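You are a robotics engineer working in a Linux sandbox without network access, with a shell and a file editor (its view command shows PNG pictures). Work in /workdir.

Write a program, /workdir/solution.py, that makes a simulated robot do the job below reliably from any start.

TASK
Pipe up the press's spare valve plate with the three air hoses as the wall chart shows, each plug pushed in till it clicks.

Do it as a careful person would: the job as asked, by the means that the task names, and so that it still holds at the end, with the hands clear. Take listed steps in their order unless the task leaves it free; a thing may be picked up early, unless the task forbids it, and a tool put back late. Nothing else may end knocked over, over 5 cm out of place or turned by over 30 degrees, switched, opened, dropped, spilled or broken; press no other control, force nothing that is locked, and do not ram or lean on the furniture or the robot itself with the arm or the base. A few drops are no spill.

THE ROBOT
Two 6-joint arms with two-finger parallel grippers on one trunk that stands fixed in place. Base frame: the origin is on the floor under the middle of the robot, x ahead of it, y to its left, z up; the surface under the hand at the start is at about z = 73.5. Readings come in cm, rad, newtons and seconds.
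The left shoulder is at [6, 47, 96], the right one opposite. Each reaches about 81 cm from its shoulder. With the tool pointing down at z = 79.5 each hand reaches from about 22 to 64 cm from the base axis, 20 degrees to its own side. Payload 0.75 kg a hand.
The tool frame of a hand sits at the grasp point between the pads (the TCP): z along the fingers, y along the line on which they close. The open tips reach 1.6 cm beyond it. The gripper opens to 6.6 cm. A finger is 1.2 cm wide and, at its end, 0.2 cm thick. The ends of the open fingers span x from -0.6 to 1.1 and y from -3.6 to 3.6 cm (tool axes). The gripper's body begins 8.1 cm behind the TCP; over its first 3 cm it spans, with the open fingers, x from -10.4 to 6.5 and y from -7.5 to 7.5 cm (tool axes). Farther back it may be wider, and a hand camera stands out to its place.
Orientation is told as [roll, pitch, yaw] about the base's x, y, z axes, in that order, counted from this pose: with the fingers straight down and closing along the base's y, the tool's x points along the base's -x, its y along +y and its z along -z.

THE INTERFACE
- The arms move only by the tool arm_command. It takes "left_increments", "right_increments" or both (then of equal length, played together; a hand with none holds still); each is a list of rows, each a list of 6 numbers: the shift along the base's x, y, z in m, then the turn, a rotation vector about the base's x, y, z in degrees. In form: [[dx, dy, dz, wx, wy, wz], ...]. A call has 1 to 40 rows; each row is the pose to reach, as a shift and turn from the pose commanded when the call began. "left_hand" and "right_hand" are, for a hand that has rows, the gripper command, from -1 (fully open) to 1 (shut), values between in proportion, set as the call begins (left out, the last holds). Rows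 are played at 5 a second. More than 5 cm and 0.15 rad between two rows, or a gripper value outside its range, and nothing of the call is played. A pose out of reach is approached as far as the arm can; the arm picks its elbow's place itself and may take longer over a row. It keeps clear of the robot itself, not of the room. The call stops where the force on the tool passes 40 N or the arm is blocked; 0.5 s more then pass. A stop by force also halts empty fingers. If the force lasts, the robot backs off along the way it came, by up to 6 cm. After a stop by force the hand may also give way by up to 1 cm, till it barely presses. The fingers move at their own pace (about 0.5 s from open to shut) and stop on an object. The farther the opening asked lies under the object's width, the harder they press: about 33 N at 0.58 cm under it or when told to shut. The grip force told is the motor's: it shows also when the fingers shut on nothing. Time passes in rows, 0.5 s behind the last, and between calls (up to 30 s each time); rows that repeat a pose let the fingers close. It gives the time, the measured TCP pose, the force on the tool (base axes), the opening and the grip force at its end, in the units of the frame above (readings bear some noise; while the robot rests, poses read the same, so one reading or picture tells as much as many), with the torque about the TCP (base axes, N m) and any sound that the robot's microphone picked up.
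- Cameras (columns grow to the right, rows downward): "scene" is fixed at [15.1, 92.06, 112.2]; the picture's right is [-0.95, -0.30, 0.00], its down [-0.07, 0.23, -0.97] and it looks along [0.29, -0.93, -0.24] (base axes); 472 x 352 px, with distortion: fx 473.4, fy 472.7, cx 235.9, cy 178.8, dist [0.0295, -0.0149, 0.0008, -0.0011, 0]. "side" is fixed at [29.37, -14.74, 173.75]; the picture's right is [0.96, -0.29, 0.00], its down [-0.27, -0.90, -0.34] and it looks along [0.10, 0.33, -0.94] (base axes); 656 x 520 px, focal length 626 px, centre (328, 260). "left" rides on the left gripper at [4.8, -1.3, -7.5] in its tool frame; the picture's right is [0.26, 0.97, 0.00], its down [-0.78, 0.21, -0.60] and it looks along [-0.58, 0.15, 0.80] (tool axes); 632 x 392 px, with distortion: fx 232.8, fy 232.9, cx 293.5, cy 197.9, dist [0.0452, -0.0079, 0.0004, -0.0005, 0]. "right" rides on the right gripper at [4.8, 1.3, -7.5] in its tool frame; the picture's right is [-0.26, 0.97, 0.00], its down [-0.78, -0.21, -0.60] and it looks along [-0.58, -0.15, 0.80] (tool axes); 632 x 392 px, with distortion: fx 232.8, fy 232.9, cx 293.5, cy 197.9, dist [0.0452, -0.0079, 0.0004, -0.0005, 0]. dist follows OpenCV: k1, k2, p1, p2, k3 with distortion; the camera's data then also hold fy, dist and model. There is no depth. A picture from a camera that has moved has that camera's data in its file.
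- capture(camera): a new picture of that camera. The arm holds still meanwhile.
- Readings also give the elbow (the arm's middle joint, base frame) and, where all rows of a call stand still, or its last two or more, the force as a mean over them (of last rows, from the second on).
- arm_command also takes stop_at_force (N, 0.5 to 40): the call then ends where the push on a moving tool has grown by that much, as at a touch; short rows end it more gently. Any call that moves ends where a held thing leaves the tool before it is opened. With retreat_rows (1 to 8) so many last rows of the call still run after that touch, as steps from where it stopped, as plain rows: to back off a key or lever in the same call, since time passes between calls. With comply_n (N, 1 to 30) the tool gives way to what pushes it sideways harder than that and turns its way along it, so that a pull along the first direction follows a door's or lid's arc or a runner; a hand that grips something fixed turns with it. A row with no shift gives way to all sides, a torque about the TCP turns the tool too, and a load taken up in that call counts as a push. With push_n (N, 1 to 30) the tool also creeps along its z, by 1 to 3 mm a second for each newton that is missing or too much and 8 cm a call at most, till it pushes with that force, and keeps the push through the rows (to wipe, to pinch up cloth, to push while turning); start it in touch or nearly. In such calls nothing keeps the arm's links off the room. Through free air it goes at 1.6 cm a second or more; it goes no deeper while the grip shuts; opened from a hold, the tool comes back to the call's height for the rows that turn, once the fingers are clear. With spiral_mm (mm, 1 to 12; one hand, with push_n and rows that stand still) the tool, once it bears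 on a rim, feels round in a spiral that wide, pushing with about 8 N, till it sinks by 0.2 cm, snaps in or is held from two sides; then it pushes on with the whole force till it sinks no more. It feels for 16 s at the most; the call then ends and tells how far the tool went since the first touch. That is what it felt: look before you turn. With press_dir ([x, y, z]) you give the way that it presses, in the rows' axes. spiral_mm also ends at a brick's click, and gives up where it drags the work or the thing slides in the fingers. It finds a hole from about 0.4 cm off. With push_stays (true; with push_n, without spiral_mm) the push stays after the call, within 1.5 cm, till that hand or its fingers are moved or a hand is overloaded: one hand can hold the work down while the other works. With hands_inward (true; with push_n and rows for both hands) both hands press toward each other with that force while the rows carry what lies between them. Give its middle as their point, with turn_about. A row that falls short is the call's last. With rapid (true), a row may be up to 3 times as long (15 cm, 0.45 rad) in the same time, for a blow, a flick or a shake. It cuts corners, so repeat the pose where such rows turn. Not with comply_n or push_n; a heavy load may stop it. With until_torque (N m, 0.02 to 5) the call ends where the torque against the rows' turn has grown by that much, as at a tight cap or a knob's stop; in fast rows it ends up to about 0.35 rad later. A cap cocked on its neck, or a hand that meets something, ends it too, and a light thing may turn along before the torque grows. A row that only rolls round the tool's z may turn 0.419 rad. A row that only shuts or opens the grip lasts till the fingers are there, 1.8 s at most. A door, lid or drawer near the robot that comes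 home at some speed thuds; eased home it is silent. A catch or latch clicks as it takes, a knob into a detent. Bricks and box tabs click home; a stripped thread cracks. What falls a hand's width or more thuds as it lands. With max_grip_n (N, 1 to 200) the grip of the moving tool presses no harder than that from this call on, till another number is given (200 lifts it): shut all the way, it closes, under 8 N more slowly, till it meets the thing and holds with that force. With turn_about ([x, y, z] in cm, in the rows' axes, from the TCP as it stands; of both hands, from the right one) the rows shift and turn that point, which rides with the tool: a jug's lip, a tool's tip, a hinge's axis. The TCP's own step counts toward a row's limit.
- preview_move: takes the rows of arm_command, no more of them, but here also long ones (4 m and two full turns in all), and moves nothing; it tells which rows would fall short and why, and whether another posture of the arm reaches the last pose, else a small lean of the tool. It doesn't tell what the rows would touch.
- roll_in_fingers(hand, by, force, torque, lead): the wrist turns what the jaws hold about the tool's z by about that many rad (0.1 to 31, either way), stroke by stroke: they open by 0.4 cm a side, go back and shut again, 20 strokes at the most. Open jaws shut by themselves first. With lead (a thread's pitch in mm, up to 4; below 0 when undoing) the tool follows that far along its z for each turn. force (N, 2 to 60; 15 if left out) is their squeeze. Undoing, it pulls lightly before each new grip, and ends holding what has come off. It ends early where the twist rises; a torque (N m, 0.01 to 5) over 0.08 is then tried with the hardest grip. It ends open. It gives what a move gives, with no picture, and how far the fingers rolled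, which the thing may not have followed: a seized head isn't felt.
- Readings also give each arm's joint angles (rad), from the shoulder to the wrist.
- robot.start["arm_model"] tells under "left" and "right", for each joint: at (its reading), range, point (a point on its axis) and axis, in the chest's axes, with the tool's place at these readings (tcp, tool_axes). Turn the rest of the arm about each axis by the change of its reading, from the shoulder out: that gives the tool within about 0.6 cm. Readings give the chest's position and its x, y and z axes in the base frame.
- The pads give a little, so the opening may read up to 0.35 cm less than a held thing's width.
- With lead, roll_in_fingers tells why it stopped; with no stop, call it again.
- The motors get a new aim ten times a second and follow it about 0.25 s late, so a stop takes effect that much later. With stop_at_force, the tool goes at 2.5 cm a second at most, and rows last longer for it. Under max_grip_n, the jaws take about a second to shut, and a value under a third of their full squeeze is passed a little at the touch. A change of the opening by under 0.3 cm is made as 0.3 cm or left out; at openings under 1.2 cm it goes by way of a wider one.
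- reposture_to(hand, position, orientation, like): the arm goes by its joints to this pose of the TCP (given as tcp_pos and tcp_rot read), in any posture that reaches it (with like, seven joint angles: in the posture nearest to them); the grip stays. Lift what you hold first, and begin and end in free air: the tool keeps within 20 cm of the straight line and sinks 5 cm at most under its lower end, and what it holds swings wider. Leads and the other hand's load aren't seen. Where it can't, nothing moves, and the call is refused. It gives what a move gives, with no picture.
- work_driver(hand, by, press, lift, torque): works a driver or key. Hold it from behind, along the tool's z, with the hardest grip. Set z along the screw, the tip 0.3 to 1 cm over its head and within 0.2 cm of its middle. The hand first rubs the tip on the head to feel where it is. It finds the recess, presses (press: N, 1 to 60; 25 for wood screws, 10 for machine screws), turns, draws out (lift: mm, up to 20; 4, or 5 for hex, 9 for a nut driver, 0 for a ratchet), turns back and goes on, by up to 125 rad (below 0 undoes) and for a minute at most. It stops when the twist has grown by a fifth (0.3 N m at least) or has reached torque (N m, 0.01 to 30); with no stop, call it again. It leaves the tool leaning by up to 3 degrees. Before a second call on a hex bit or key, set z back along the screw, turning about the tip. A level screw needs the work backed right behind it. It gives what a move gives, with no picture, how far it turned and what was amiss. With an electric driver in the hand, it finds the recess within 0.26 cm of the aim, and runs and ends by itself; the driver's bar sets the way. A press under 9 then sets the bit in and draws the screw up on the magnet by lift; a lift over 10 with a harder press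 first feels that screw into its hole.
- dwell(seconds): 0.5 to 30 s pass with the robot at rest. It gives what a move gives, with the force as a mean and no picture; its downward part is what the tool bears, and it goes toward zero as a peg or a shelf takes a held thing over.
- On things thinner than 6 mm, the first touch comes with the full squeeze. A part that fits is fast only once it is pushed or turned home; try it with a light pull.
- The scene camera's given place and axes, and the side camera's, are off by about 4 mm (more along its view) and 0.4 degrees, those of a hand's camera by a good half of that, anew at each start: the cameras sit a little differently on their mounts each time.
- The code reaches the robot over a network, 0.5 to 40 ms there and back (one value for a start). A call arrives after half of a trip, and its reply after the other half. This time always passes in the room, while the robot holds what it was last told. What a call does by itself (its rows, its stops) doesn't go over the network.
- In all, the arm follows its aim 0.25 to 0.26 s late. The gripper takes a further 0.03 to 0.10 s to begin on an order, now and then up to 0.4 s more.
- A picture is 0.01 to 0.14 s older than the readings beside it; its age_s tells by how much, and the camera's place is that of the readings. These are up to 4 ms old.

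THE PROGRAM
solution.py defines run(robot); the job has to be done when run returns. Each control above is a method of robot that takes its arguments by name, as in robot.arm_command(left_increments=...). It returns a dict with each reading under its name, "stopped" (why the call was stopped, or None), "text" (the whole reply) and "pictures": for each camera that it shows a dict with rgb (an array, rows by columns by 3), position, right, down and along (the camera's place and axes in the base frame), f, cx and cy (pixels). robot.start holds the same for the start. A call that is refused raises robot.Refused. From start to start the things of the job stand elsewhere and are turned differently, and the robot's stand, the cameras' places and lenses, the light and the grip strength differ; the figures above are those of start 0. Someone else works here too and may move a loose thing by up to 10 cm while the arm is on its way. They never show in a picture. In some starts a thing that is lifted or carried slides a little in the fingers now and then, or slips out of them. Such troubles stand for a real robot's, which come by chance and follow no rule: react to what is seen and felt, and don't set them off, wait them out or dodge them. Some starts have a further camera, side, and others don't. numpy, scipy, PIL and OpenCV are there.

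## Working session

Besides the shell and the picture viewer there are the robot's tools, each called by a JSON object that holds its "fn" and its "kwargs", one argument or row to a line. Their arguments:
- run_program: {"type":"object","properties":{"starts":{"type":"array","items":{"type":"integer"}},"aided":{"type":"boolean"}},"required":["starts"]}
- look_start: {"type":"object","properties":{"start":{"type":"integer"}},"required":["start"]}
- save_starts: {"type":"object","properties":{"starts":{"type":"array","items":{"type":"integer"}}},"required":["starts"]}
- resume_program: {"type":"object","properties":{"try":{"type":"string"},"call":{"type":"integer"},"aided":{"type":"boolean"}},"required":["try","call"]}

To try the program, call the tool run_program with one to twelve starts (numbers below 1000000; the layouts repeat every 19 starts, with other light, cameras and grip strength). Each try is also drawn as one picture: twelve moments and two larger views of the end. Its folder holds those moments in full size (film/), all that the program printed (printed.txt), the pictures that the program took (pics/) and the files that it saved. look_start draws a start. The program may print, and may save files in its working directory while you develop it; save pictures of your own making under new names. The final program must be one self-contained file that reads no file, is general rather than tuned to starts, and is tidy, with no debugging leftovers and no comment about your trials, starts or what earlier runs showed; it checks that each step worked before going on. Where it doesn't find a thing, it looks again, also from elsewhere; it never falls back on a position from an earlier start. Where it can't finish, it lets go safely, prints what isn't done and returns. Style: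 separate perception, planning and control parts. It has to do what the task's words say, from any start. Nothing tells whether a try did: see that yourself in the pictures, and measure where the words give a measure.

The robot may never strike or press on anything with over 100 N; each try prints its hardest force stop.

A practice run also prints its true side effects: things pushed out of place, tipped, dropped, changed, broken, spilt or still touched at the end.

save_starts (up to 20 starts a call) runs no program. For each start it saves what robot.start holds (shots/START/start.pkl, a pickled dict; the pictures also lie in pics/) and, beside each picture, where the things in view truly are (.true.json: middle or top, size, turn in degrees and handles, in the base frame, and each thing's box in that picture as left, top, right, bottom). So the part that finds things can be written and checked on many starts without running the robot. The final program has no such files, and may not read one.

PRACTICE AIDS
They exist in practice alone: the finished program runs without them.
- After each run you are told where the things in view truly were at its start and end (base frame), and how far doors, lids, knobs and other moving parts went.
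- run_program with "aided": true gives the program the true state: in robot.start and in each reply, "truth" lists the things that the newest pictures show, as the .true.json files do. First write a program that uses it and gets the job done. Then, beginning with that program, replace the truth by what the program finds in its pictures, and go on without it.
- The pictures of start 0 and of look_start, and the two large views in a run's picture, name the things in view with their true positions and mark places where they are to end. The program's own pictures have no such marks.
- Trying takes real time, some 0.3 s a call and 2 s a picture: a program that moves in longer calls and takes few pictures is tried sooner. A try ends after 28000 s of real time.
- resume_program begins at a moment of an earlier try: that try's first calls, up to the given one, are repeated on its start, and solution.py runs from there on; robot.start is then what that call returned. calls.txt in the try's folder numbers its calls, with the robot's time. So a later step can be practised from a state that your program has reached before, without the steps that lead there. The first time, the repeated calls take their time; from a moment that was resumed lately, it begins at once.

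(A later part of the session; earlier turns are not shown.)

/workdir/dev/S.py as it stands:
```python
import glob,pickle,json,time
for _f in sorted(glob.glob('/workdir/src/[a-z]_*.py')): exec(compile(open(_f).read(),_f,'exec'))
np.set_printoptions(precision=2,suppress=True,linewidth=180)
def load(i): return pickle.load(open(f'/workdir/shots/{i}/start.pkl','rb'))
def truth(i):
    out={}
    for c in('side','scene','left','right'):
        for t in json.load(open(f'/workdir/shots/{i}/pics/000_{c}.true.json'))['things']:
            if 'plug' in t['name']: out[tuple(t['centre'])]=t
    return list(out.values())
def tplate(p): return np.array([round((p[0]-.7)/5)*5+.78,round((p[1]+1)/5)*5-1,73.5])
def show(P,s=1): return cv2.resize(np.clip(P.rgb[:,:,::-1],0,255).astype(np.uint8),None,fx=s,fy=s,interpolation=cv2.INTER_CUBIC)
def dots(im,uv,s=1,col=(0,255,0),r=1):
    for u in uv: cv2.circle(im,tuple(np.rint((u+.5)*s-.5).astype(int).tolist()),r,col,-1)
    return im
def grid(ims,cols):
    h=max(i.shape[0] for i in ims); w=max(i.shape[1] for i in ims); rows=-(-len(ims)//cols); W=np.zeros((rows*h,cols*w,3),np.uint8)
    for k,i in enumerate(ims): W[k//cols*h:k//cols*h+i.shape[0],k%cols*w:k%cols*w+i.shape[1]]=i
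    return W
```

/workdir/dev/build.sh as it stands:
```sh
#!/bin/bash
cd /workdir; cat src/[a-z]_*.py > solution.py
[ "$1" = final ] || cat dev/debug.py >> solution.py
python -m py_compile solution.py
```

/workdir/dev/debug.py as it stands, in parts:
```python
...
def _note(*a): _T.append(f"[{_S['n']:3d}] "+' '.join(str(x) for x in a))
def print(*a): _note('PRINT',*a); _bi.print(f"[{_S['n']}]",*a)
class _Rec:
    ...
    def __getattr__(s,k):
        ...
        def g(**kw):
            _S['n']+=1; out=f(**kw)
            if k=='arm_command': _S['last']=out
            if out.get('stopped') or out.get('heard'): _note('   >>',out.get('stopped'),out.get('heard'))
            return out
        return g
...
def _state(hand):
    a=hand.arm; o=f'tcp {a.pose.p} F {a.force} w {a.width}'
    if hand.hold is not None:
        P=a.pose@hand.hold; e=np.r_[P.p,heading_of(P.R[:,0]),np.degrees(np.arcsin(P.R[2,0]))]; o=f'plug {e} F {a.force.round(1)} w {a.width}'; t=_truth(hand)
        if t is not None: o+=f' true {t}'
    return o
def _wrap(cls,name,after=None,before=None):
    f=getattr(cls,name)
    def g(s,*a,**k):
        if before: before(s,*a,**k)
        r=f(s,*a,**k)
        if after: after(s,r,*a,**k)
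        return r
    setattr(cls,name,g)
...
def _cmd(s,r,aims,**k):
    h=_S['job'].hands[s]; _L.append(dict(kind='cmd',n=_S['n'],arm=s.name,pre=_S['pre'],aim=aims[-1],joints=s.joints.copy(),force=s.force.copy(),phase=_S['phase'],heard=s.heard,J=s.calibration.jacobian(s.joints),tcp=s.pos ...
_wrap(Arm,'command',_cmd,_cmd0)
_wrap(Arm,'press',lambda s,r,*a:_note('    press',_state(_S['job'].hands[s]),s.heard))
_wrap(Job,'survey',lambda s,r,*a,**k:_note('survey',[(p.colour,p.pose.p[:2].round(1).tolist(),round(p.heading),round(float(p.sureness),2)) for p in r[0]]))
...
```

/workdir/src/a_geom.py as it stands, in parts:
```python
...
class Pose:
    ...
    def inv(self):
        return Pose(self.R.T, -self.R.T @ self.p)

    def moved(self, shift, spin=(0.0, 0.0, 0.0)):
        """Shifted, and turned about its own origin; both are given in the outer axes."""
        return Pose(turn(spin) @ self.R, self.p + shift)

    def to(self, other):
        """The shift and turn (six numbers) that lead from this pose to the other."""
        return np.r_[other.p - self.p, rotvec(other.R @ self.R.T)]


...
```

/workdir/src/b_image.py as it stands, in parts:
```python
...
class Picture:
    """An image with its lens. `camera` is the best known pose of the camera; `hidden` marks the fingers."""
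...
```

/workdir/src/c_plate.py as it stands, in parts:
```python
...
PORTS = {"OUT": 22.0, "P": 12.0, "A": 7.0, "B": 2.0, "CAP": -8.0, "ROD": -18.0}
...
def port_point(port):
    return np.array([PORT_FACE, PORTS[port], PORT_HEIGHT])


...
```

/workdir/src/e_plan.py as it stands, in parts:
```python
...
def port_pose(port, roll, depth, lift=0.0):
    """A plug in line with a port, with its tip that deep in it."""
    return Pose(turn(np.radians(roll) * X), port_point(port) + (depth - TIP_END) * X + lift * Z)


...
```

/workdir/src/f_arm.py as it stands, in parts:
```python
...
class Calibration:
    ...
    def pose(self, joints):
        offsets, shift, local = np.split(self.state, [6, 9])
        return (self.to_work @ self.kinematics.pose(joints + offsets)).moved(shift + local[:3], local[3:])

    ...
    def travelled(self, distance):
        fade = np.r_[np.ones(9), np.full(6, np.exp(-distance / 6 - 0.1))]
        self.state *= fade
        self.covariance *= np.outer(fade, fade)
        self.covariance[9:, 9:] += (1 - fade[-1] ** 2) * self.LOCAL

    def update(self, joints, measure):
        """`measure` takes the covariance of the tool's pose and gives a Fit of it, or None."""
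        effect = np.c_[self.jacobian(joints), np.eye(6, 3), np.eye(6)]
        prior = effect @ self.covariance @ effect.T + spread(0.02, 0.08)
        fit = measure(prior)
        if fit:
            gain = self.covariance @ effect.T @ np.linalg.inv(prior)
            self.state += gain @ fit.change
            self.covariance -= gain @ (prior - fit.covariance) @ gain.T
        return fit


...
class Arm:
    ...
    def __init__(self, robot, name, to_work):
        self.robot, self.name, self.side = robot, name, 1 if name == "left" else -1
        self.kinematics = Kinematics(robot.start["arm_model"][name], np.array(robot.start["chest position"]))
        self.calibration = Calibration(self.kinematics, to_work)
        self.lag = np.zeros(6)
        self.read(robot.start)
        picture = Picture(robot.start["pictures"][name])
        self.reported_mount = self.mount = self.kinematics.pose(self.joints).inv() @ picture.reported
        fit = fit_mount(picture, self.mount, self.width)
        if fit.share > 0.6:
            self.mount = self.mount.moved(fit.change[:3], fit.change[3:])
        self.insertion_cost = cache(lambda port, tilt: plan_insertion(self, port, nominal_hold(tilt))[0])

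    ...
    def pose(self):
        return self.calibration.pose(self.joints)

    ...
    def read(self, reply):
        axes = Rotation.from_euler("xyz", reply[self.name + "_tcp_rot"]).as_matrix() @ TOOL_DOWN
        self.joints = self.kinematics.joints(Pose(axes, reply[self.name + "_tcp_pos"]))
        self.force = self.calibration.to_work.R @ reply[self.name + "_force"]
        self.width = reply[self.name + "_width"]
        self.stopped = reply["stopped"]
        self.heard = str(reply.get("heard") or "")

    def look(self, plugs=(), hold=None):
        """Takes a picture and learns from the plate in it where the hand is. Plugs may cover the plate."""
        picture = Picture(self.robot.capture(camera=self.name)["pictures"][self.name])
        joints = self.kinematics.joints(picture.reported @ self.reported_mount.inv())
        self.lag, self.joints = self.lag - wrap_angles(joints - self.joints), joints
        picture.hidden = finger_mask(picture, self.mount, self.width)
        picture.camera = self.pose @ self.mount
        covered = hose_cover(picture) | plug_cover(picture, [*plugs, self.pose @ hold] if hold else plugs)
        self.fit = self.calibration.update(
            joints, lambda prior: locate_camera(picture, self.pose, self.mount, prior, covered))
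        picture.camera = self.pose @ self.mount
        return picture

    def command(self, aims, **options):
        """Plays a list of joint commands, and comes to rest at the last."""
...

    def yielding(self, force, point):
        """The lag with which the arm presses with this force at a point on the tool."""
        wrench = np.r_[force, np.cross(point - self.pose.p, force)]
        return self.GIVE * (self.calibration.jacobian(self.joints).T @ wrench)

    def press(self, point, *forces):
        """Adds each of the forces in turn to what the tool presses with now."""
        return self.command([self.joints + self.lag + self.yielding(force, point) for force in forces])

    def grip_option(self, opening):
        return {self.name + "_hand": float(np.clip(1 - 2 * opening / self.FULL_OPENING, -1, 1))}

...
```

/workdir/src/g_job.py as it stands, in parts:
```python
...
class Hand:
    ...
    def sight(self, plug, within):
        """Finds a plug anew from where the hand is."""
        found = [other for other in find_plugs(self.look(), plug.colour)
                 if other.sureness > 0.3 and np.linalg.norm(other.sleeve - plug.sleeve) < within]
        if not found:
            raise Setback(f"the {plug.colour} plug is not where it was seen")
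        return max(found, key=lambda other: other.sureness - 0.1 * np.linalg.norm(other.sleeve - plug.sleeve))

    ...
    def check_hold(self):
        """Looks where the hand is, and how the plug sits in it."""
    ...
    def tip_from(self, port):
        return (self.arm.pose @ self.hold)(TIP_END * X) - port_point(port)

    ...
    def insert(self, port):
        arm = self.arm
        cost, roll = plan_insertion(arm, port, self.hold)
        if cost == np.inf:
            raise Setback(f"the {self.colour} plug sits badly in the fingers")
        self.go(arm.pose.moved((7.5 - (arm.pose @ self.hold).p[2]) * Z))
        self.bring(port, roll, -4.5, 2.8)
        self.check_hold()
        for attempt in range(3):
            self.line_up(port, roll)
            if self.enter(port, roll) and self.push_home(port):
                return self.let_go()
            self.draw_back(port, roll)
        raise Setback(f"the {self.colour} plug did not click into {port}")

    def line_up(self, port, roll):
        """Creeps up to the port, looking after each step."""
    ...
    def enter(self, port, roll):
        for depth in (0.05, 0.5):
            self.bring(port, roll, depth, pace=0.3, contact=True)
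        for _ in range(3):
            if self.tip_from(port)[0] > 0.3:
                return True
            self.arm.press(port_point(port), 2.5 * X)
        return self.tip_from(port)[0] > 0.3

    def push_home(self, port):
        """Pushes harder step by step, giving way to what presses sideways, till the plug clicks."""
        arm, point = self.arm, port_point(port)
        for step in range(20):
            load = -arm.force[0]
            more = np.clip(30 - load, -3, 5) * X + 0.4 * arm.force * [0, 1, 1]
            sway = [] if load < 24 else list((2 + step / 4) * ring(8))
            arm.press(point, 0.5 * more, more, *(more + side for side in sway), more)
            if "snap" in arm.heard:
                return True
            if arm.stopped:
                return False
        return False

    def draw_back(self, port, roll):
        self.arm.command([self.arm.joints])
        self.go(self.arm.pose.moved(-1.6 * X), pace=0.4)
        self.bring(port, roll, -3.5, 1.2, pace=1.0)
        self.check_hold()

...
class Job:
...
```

View /workdir/v/a.png

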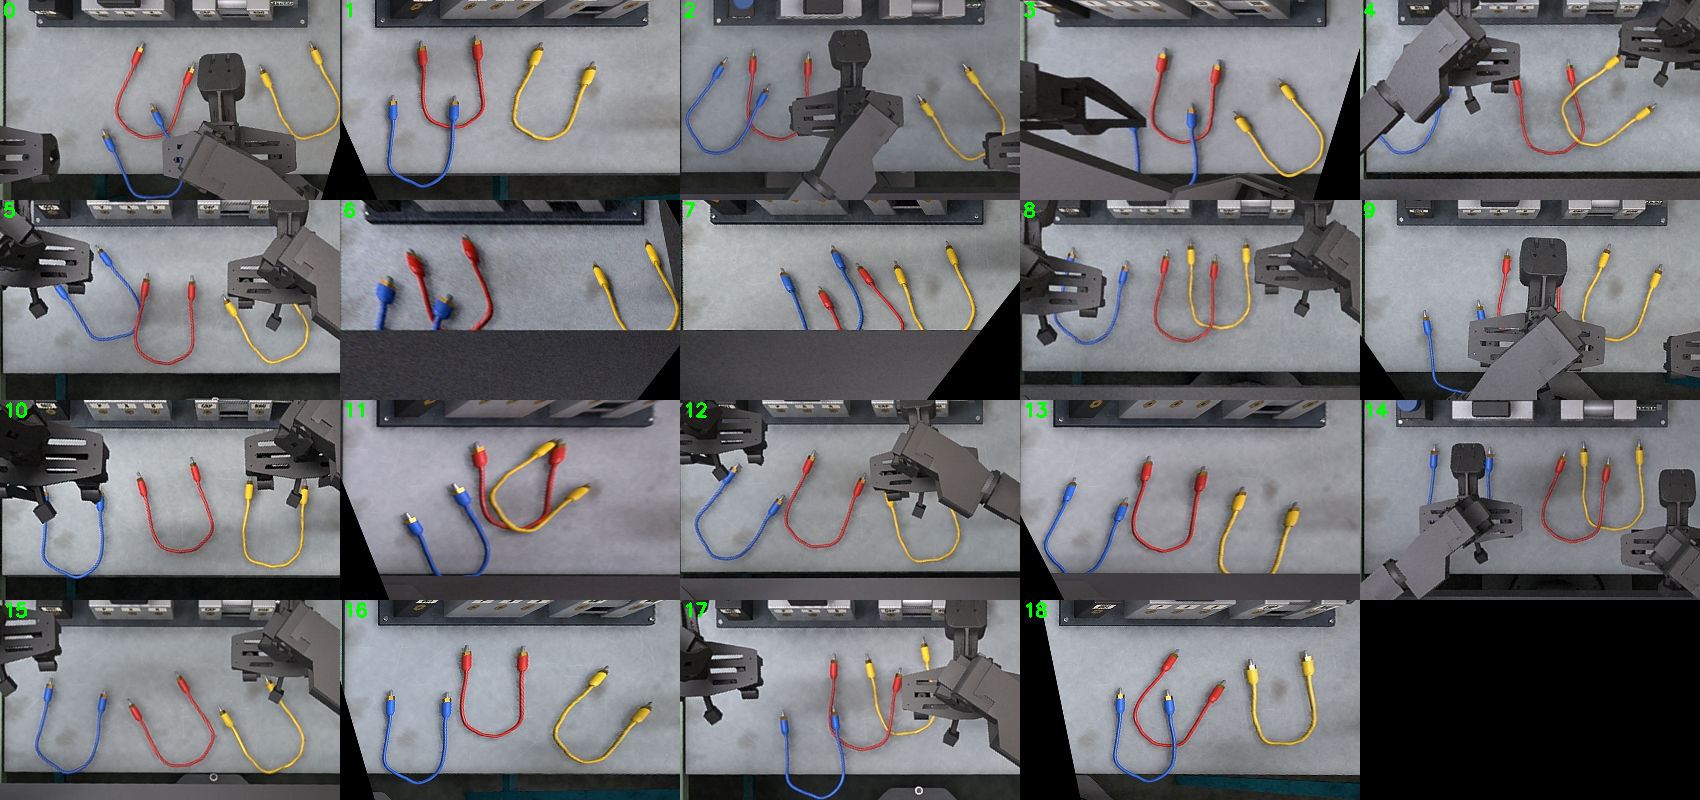

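```bash
cd /workdir; python - <<'E'
import re
s=open('src/g_job.py').read()
a=s.index("    def push_home(self, port):"); b=s.index("    def draw_back(")
s=s[:a]+'''    def push_home(self, port, roll):
        """Pushes in small steps till the plug clicks, and keeps it on the port's axis by sight."""
        arm, point = self.arm, port_point(port)
        self.check_hold()
        track = (port_pose(port, roll, 0.0) @ self.hold.inv()).moved(np.clip(self.tip_from(port), -0.1, 0.1))
        for step in range(45):
            stray = arm.pose.to(track) * [0, 1, 1, 1, 1, 1]
            effort = np.clip((33 + arm.force[0]) / 4, -1, 1)
            arm.nudge(0.7 * stray + np.r_[0.04 * effort * X, 0, 0, 0], 0.8 * effort * X, point)
            if step % 2 == 1 and not arm.stopped:
                self.check_hold()
            if arm.clicked:
                return True
            if arm.stopped:
                return False
        return False

'''+s[b:]
s=s.replace("self.push_home(port):","self.push_home(port, roll):").replace("            self.line_up(port, roll)\n","            self.line_up(port, roll)\n            arm.clicked = False\n")
s=s.replace("self.arm.press(port_point(port), 2.5 * X)","self.arm.nudge(np.zeros(6), 2.5 * X, port_point(port))")
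open('src/g_job.py','w').write(s)
s=open('src/f_arm.py').read()
a=s.index("    def yielding("); b=s.index("    def grip_option(")
s=s[:a]+'''    def nudge(self, way, force, point):
        """Moves the tool a little way (shift, turn) while it presses with more force at a point."""
        jacobian = self.calibration.jacobian(self.joints)
        wrench = np.r_[force, np.cross(point - self.pose.p, force)]
        scaled = jacobian * np.r_[1, 1, 1, 10, 10, 10][:, None]
        step = np.linalg.solve(scaled.T @ scaled + 0.5 * np.eye(6), scaled.T @ (way * np.r_[1, 1, 1, 10, 10, 10]))
        self.calibration.loaded(np.linalg.norm(force))
        return self.command([self.joints + self.lag + step + self.GIVE * (jacobian.T @ wrench)])

'''+s[b:]
s=s.replace('''        self.heard = str(reply.get("heard") or "")
''','''        self.listen(reply)

    def listen(self, reply):
        self.clicked |= any(sound in str(reply.get("heard")) for sound in ("snap", "click"))
''')
s=s.replace('''        self.lag = np.zeros(6)
        self.read(robot.start)''','''        self.lag, self.clicked = np.zeros(6), False
        self.read(robot.start)''')
s=s.replace('''        picture = Picture(self.robot.capture(camera=self.name)["pictures"][self.name])
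''','''        reply = self.robot.capture(camera=self.name)
        self.listen(reply)
        picture = Picture(reply["pictures"][self.name])
''')
s=s.replace("np.exp(-distance / 6 - 0.1))]","np.exp(-distance / 4))]")
s=s.replace('''    def update(self, joints''','''    def loaded(self, force):
        self.covariance[9:, 9:] += 0.1 * force * self.LOCAL

    def update(self, joints''')
open('src/f_arm.py','w').write(s)
s=open('dev/debug.py').read()
s=s.replace("heard=s.heard","heard=s.clicked").replace("_wrap(Arm,'press',lambda s,r,*a:_note('    press',_state(_S['job'].hands[s]),s.heard))","_wrap(Arm,'nudge',lambda s,r,*a:_note('    press',_state(_S['job'].hands[s]),s.clicked or ''))")
s=s.replace("            if k=='arm_command': _S['last']=out\n","            if k=='arm_command': _S['last']=out\n            elif not _S.get('k'): _S['k']=1; _note('capture keys',list(out))\n")
s+='''
_step=Job.step
def _lim(s):
    if len(s.done)>=2: s.done.update({p:0 for p in PORTS}); return
    _step(s)
Job.step=_lim
'''
open('dev/debug.py','w').write(s)
E
dev/build.sh
```

```text
(no output)
```

{"fn": "run_program", "kwargs": {
  "starts": [16,18],
  "aided": true
}}

```text
start 16: the program ran to its end; ended at 124 s after 118 calls; force stops 0; side effects: none; picture: runs/011_start16/film.png
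truly, at the start (base frame, cm): red air hose middle [38.0, 13.5, 73.9]; red hose plug middle [47.9, 19.0, 74.2], turned -91.0 degrees; red hose plug middle [47.8, 8.0, 74.2], turned -91.0 degrees; blue air hose middle [29.0, 28.7, 73.9]; blue hose plug middle [39.1, 33.8, 74.2], turned -92.0 degrees; blue hose plug middle [38.7, 22.8, 74.2], turned -92.0 degrees; yellow air hose middle [33.2, -5.1, 73.9]; yellow hose plug middle [44.3, -7.1, 74.2], turned -130.0 degrees; yellow hose plug middle [37.2, -15.6, 74.2], turned -130.0 degrees
truly, at the end (base frame, cm): red air hose middle [42.3, 18.9, 76.0]; red hose plug middle [48.1, 23.4, 74.2], turned -81.0 degrees; red hose plug middle [54.5, 21.0, 78.0], turned -89.0 degrees; blue air hose middle [29.0, 28.7, 73.9]; blue hose plug middle [39.1, 33.8, 74.2], turned -92.0 degrees; blue hose plug middle [38.7, 22.9, 74.2], turned -91.0 degrees; yellow air hose middle [42.7, -5.4, 75.5]; yellow hose plug middle [50.1, 2.0, 74.2], turned -78.0 degrees; yellow hose plug middle [54.5, -9.0, 78.0], turned -91.0 degrees; white flannel cloth middle [40.6, -55.0, 75.7], its own corners [[40.2, -55.7, 73.6], [48.8, -64.8, 73.6], [40.6, -61.0, 79.6], [38.1, -41.5, 73.6]], 30% lying open; cork filler middle [23.5, 49.8, 75.1], turned 0.0 degrees; chestnut lift middle [30.1, 58.5, 75.2], turned 0.0 degrees; ribbed heel tip middle [22.5, 58.5, 75.3], turned -90.0 degrees; soling parts board middle [18.5, 60.0, 74.2], turned -90.0 degrees
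[118] done: {'ROD': 0, 'P': 0, 'OUT': 0, 'A': 0, 'B': 0, 'CAP': 0}

start 18: the program ran to its end; ended at 124 s after 120 calls; force stops 0; side effects: none; picture: runs/011_start18/film.png
truly, at the start (base frame, cm): red air hose middle [36.4, 15.0, 73.9]; red hose plug middle [47.7, 14.2, 74.2], turned -124.0 degrees; red hose plug middle [41.6, 5.0, 74.2], turned -123.0 degrees; blue air hose middle [29.7, 19.1, 74.1]; blue hose plug middle [39.7, 24.1, 74.2], turned -90.0 degrees; blue hose plug middle [39.4, 14.7, 74.3], turned -84.0 degrees; yellow air hose middle [36.7, -8.6, 73.9]; yellow hose plug middle [45.5, -1.6, 74.2], turned -81.0 degrees; yellow hose plug middle [47.3, -12.5, 74.2], turned -81.0 degrees
truly, at the end (base frame, cm): red air hose middle [44.9, 25.8, 75.9]; red hose plug middle [54.5, 31.0, 78.0], turned -90.0 degrees; red hose plug middle [54.5, 21.0, 78.0], turned -90.0 degrees; blue air hose middle [34.0, 22.8, 74.1]; blue hose plug middle [38.8, 30.8, 74.2], turned -64.0 degrees; blue hose plug middle [43.7, 27.6, 74.3], turned -39.0 degrees; yellow air hose middle [36.7, -8.6, 73.9]; yellow hose plug middle [45.5, -1.6, 74.2], turned -81.0 degrees; yellow hose plug middle [47.3, -12.5, 74.2], turned -81.0 degrees; cork filler middle [23.5, 49.8, 75.1], turned 0.0 degrees; white flannel cloth middle [40.6, -55.0, 75.7], its own corners [[40.2, -55.7, 73.6], [48.8, -64.8, 73.6], [40.6, -61.0, 79.6], [38.1, -41.5, 73.6]], 30% lying open; chestnut lift middle [30.1, 58.5, 75.2], turned 0.0 degrees; ribbed heel tip middle [22.5, 58.5, 75.3], turned -90.0 degrees; soling parts board middle [18.5, 60.0, 74.2], turned -90.0 degrees
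[120] done: {'P': 0, 'OUT': 0, 'A': 0, 'B': 0, 'CAP': 0, 'ROD': 0}
```

```bash
cd /workdir; ls runs | tail -3; f=$(ls -d runs/*_start16 | tail -1); grep -E "capture keys|INSERT|enter|press|home|>>|PRINT|PICK" $f/notes.txt | cut -c1-150 | sed 's/ *plug / /' | head -70
```

```text
010_start3
011_start16
011_start18
[  3] capture keys ['stopped', 'text', 'taken', 'truth', 'pictures']
[  5] PICK yellow [-18.4  -24.69   0.75] -40 right tilt 25 skew 0 cost 0.5
[ 16] INSERT ROD (np.float64(0.2911310815624282), 5)
[ 31]    enter True [ -2.28 -17.91   4.47  -0.22   0.04] F [-12.6 -10.    4. ] w 1.29 true [ -2.38 -17.9    4.5    0.    -1.  ]
[ 33]     press [ -2.29 -17.94   4.5   -0.29  -0.3 ] F [-16.8 -11.5   4.3] w 1.29 true [ -2.38 -17.9    4.5    0.    -1.  ] 
[ 34]     press [ -2.24 -17.94   4.47  -0.13  -0.36] F [-12.3  -5.8   5.6] w 1.29 true [ -2.38 -18.     4.5    0.    -1.  ] 
[ 36]     press [ -2.03 -17.98   4.49  -0.24   1.26] F [-6.3 -2.   2.7] w 1.29 true [ -2.18 -18.     4.5   -1.     0.  ] 
[ 37]     press [ -2.02 -17.98   4.48  -0.24   1.26] F [-12.6  -7.1   4.5] w 1.29 true [ -2.08 -18.     4.5   -1.     0.  ] 
[ 39]     press [ -1.84 -17.99   4.47   0.     1.97] F [-12.8  -8.9   2.2] w 1.29 true [ -1.98 -18.     4.5    0.     0.  ] 
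[ 40]     press [ -1.72 -17.99   4.47  -0.1    1.96] F [-14.9  -8.7   1.8] w 1.29 true [ -1.88 -18.     4.5    0.     0.  ] 
[ 42]     press [ -1.69 -17.98   4.46  -0.06   2.31] F [-17.3 -10.6   2. ] w 1.29 true [ -1.78 -18.     4.5    0.     0.  ] 
[ 43]     press [ -1.67 -17.97   4.48  -0.13   1.76] F [-15.9  -9.    2.5] w 1.29 true [ -1.78 -18.     4.5    0.    -1.  ] 
[ 45]     press [ -1.59 -17.97   4.46  -0.28   2.1 ] F [-20.3 -11.    4.4] w 1.29 true [ -1.78 -18.     4.5    0.    -1.  ] 
[ 46]     press [ -1.56 -17.97   4.46  -0.38   2.33] F [-15.8  -5.8   4.6] w 1.29 true [ -1.68 -18.     4.5   -1.    -1.  ] 
[ 48]     press [ -1.54 -17.96   4.45  -0.31   2.18] F [-19.1  -9.7   5.4] w 1.29 true [ -1.68 -18.     4.5   -1.     0.  ] 
[ 49]     press [ -1.52 -17.98   4.46  -0.35   2.12] F [-23.1 -11.6   5. ] w 1.29 true [ -1.68 -18.     4.5   -1.     0.  ] 
[ 51]     press [ -1.42 -17.97   4.43  -0.27   2.24] F [-25.6 -12.7   4.6] w 1.29 true [ -1.58 -18.     4.5   -1.     0.  ] 
[ 52]     press [ -1.42 -17.97   4.44  -0.18   2.12] F [-28.5 -13.4   5.6] w 1.29 true [ -1.58 -18.     4.5   -1.     0.  ] 
[ 54]    >> None snap
[ 54]     press [ -1.19 -17.97   4.45  -0.17   2.99] F [-19.   -8.5   1.8] w 1.29 true [ -1.28 -18.     4.47  -1.     1.  ] True
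[ 54]    home True
[ 62] PICK red [-8.02 -1.01  0.74] 1 left tilt 20 skew 0 cost 0.0
[ 72] INSERT P (0.0, 0)
[ 85]    enter True [-2.22 12.    4.36  0.43 -0.39] F [-10.7   6.9   3.7] w 1.35 true [-2.38 12.    4.5   0.    0.  ]
[ 87]     press [-2.19 12.    4.35  0.21 -0.31] F [-8.2  3.6  4. ] w 1.35 true [-2.28 12.    4.5   0.    0.  ] 
[ 88]     press [-2.03 11.97  4.35  0.18 -0.03] F [-6.2  1.7  3.5] w 1.35 true [-2.18 12.    4.5   0.    0.  ] 
[ 90]     press [-2.07 11.98  4.35  0.16 -0.3 ] F [-6.2  0.3  4.5] w 1.35 true [-2.18 12.    4.5   0.    0.  ] 
[ 91]     press [-1.92 12.04  4.37 -0.41  0.03] F [-2.1 -0.5 -0.2] w 1.35 true [-1.98 12.    4.5   0.    1.  ] 
[ 93]     press [-1.87 12.05  4.36 -0.61  0.72] F [-8.4  3.4  0.5] w 1.35 true [-1.98 12.    4.5  -1.    1.  ] 
[ 94]     press [-1.87 12.04  4.38 -0.28  0.36] F [-10.4   3.8  -1. ] w 1.35 true [-1.98 12.    4.5   0.    0.  ] 
[ 96]     press [-1.79 12.    4.37 -0.04  0.57] F [-12.1   4.4  -2.3] w 1.35 true [-1.88 12.    4.5   0.    0.  ] 
[ 97]     press [-1.7  11.97  4.38 -0.04  0.56] F [-14.1   6.   -0.8] w 1.35 true [-1.78 12.    4.5   0.    0.  ] 
[ 99]     press [-1.65 11.96  4.37  0.02  0.5 ] F [-6.4 -0.6  2.1] w 1.35 true [-1.78 12.    4.5   0.    0.  ] 
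[100]     press [-1.64 11.96  4.36  0.02  0.5 ] F [-10.    0.9   3.4] w 1.35 true [-1.78 12.    4.5   0.    0.  ] 
[102]     press [-1.63 11.97  4.37  0.01  0.35] F [-14.6   3.6   3.1] w 1.35 true [-1.78 12.    4.5   0.    0.  ] 
[103]     press [-1.62 11.97  4.37 -0.16  0.29] F [-18.    5.3   1.8] w 1.35 true [-1.68 12.    4.5   0.    0.  ] 
[105]     press [-1.53 11.97  4.38 -0.04  0.82] F [-16.4   3.5   3.2] w 1.35 true [-1.68 12.    4.5   0.    0.  ] 
[106]     press [-1.52 11.98  4.37 -0.2   0.7 ] F [-18.3   2.8   3.8] w 1.35 true [-1.68 12.    4.5   0.    0.  ] 
[108]     press [-1.5  11.97  4.38 -0.2   0.65] F [-20.1   3.6   3.3] w 1.35 true [-1.68 12.    4.5   0.    0.  ] 
[109]     press [-1.5  11.98  4.36 -0.07  0.58] F [-24.1   6.6   1.9] w 1.35 true [-1.58 12.    4.5   0.    0.  ] 
[111]     press [-1.45 11.97  4.35 -0.01  0.55] F [-17.9  -0.1   2.8] w 1.35 true [-1.58 12.    4.5   0.    0.  ] 
[112]    >> None snap
[112]     press [-1.2  11.98  4.39 -0.29  1.05] F [-14.4  -0.3  -0.1] w 1.35 true [-1.28 12.    4.5   0.    1.  ] True
[113]    home True
[118] PRINT done: {'ROD': 0, 'P': 0, 'OUT': 0, 'A': 0, 'B': 0, 'CAP': 0}
```

```bash
cd /workdir; cat dev/u2.py dev/u3.py; ls -la /tmp/ds.pkl; python - <<'E'
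import pickle,json
L=pickle.load(open('/workdir/runs/010_start3/log.pkl','rb'))
k=[l for l in L if l['kind']=='look']
print(len(k)); print([t for t in k[-3]['truth'] if 'plug' in t['name']][:3])
E
ls runs/010_start3/pics | head -12
```

```text
from S import *
def nmount(s,h):
    T=Pose(Rotation.from_euler('xyz',s[h+'_tcp_rot']).as_matrix()@TOOL_DOWN,s[h+'_tcp_pos']); return T.inv()@Picture(s['pictures'][h]).reported
def build():
    out=[]
    for i in range(19):
        s=load(i); Ws=[]
        for c in('scene','side'):
            P=Picture(s['pictures'][c]); W,F=find_plate(P,73.5); out.append(dict(i=i,c=c,data=s['pictures'][c],cam=W.inv()@P.reported,off=tplate(W.p),hid=P.hidden))
        off=tplate(W.p); items=[(h,s['pictures'][h],6.6) for h in('left','right')]
        if i in(1,4,7,14): items+=[(e[1],e[2]['pictures'][e[1]],e[3][e[1]+'_width']) for e in pickle.load(open(f'/workdir/runs/005_start{i}/log.pkl','rb'))[1] if e[0]=='cap']
        M={}
        for h,data,w in items:
            P=Picture(data); N=nmount(s,h)
            if h not in M: F=fit_mount(P,N,w); M[h]=N.moved(F.change[:3],F.change[3:]); print(i,h,'mount',F.change[:3],F.agreeing,round(F.share,2),end=' ')
            P.hidden=finger_mask(P,M[h],w); T=Pose(p=off).inv()@P.reported@N.inv(); t=time.time()
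            F=locate_camera(P,T,M[h],spread(.8,2.5))
            if data is s['pictures'][h]: print(None if F is None else (F.change[:3],np.degrees(F.change[3:]),F.agreeing,round(F.share,2)),round(time.time()-t,2))
            if F: out.append(dict(i=i,c=h,data=data,cam=T.moved(F.change[:3],F.change[3:])@M[h],off=off,hid=P.hidden))
            else: print('nofit',i,h)
    pickle.dump(out,open('/tmp/ds.pkl','wb'))
if __name__=='__main__': build()
from S import *
import sys
DS=pickle.load(open('/tmp/ds.pkl','rb'))
def mk(d):
    P=Picture(d['data']); P.camera=d['cam']; P.hidden=d['hid']; return P
def run():
  rows=[]; t0=time.time()
  for k,d in enumerate(DS):
    P=mk(d); T=truth(d['i'])
    for col in CHANNEL:
        S=find_plugs(P,col); TT=[t for t in T if t['name'].startswith(col)]; used=set()
        for t in TT:
            c=np.array(t['centre'])-d['off']; a=level(t['yaw']+90); vis=P.shows(P.pixels(c+np.outer([-2.5,0,1.2],a))).all()
            m=[j for j,s in enumerate(S) if np.linalg.norm(s.pose.p-c)<1.5 and abs(wrap(s.heading-t['yaw']-90))<30]
            if m: s=S[m[0]]; used.add(m[0]); e=s.pose.p-c; rows.append((k,d['i'],d['c'],col,'hit',s.sureness,s.scale,e@a,e@np.cross(Z,a),e[2],wrap(s.heading-t['yaw']-90),c))
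            elif vis: rows.append((k,d['i'],d['c'],col,'miss',0,0,0,0,0,0,c))
        for j,s in enumerate(S):
            if j not in used: rows.append((k,d['i'],d['c'],col,'false',s.sureness,s.scale,0,0,0,0,s.pose.p))
  print(time.time()-t0,len(DS)); pickle.dump(rows,open('/tmp/rows.pkl','wb'))
  for cam in(('scene',),('side',),('left','right')):
    for col in CHANNEL:
        R=[r for r in rows if r[2] in cam and r[3]==col]; H=np.array([r[5:11] for r in R if r[4]=='hit']); F=np.sort([r[5] for r in R if r[4]=='false'])[::-1]
        print(cam[0],col,'hit',len(H),'sure pct',np.percentile(H[:,0],[2,10,50]),'err',np.median(H[:,2:],0),H[:,2:].std(0),'miss',sum(r[4]=='miss' for r in R),'false',len(F),F[:6])
if __name__=='__main__': run()
-rw-r--r-- 1 agent agent 186347055 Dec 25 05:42 /tmp/ds.pkl
139
[{'name': 'red hose plug', 'centre': [54.6, 40.9, 78.0], 'size': [1.5, 1.5, 5.0], 'yaw': -88.0, 'tilt': 90, 'foot_top_z': [77.2, 78.8]}, {'name': 'red hose plug', 'centre': [54.6, 31.0, 77.9], 'size': [1.5, 1.5, 5.0], 'yaw': -91.0, 'tilt': 92, 'foot_top_z': [76.9, 78.9]}, {'name': 'blue hose plug', 'centre': [46.3, 22.0, 77.9], 'size': [1.5, 1.5, 5.0], 'yaw': -170.0, 'tilt': 88, 'foot_top_z': [76.7, 79.0]}]
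000_left.json
000_left.png
000_right.json
000_right.png
000_scene.json
000_scene.png
000_side.json
000_side.png
003_left.json
003_left.png
004_right.json
004_right.png
```

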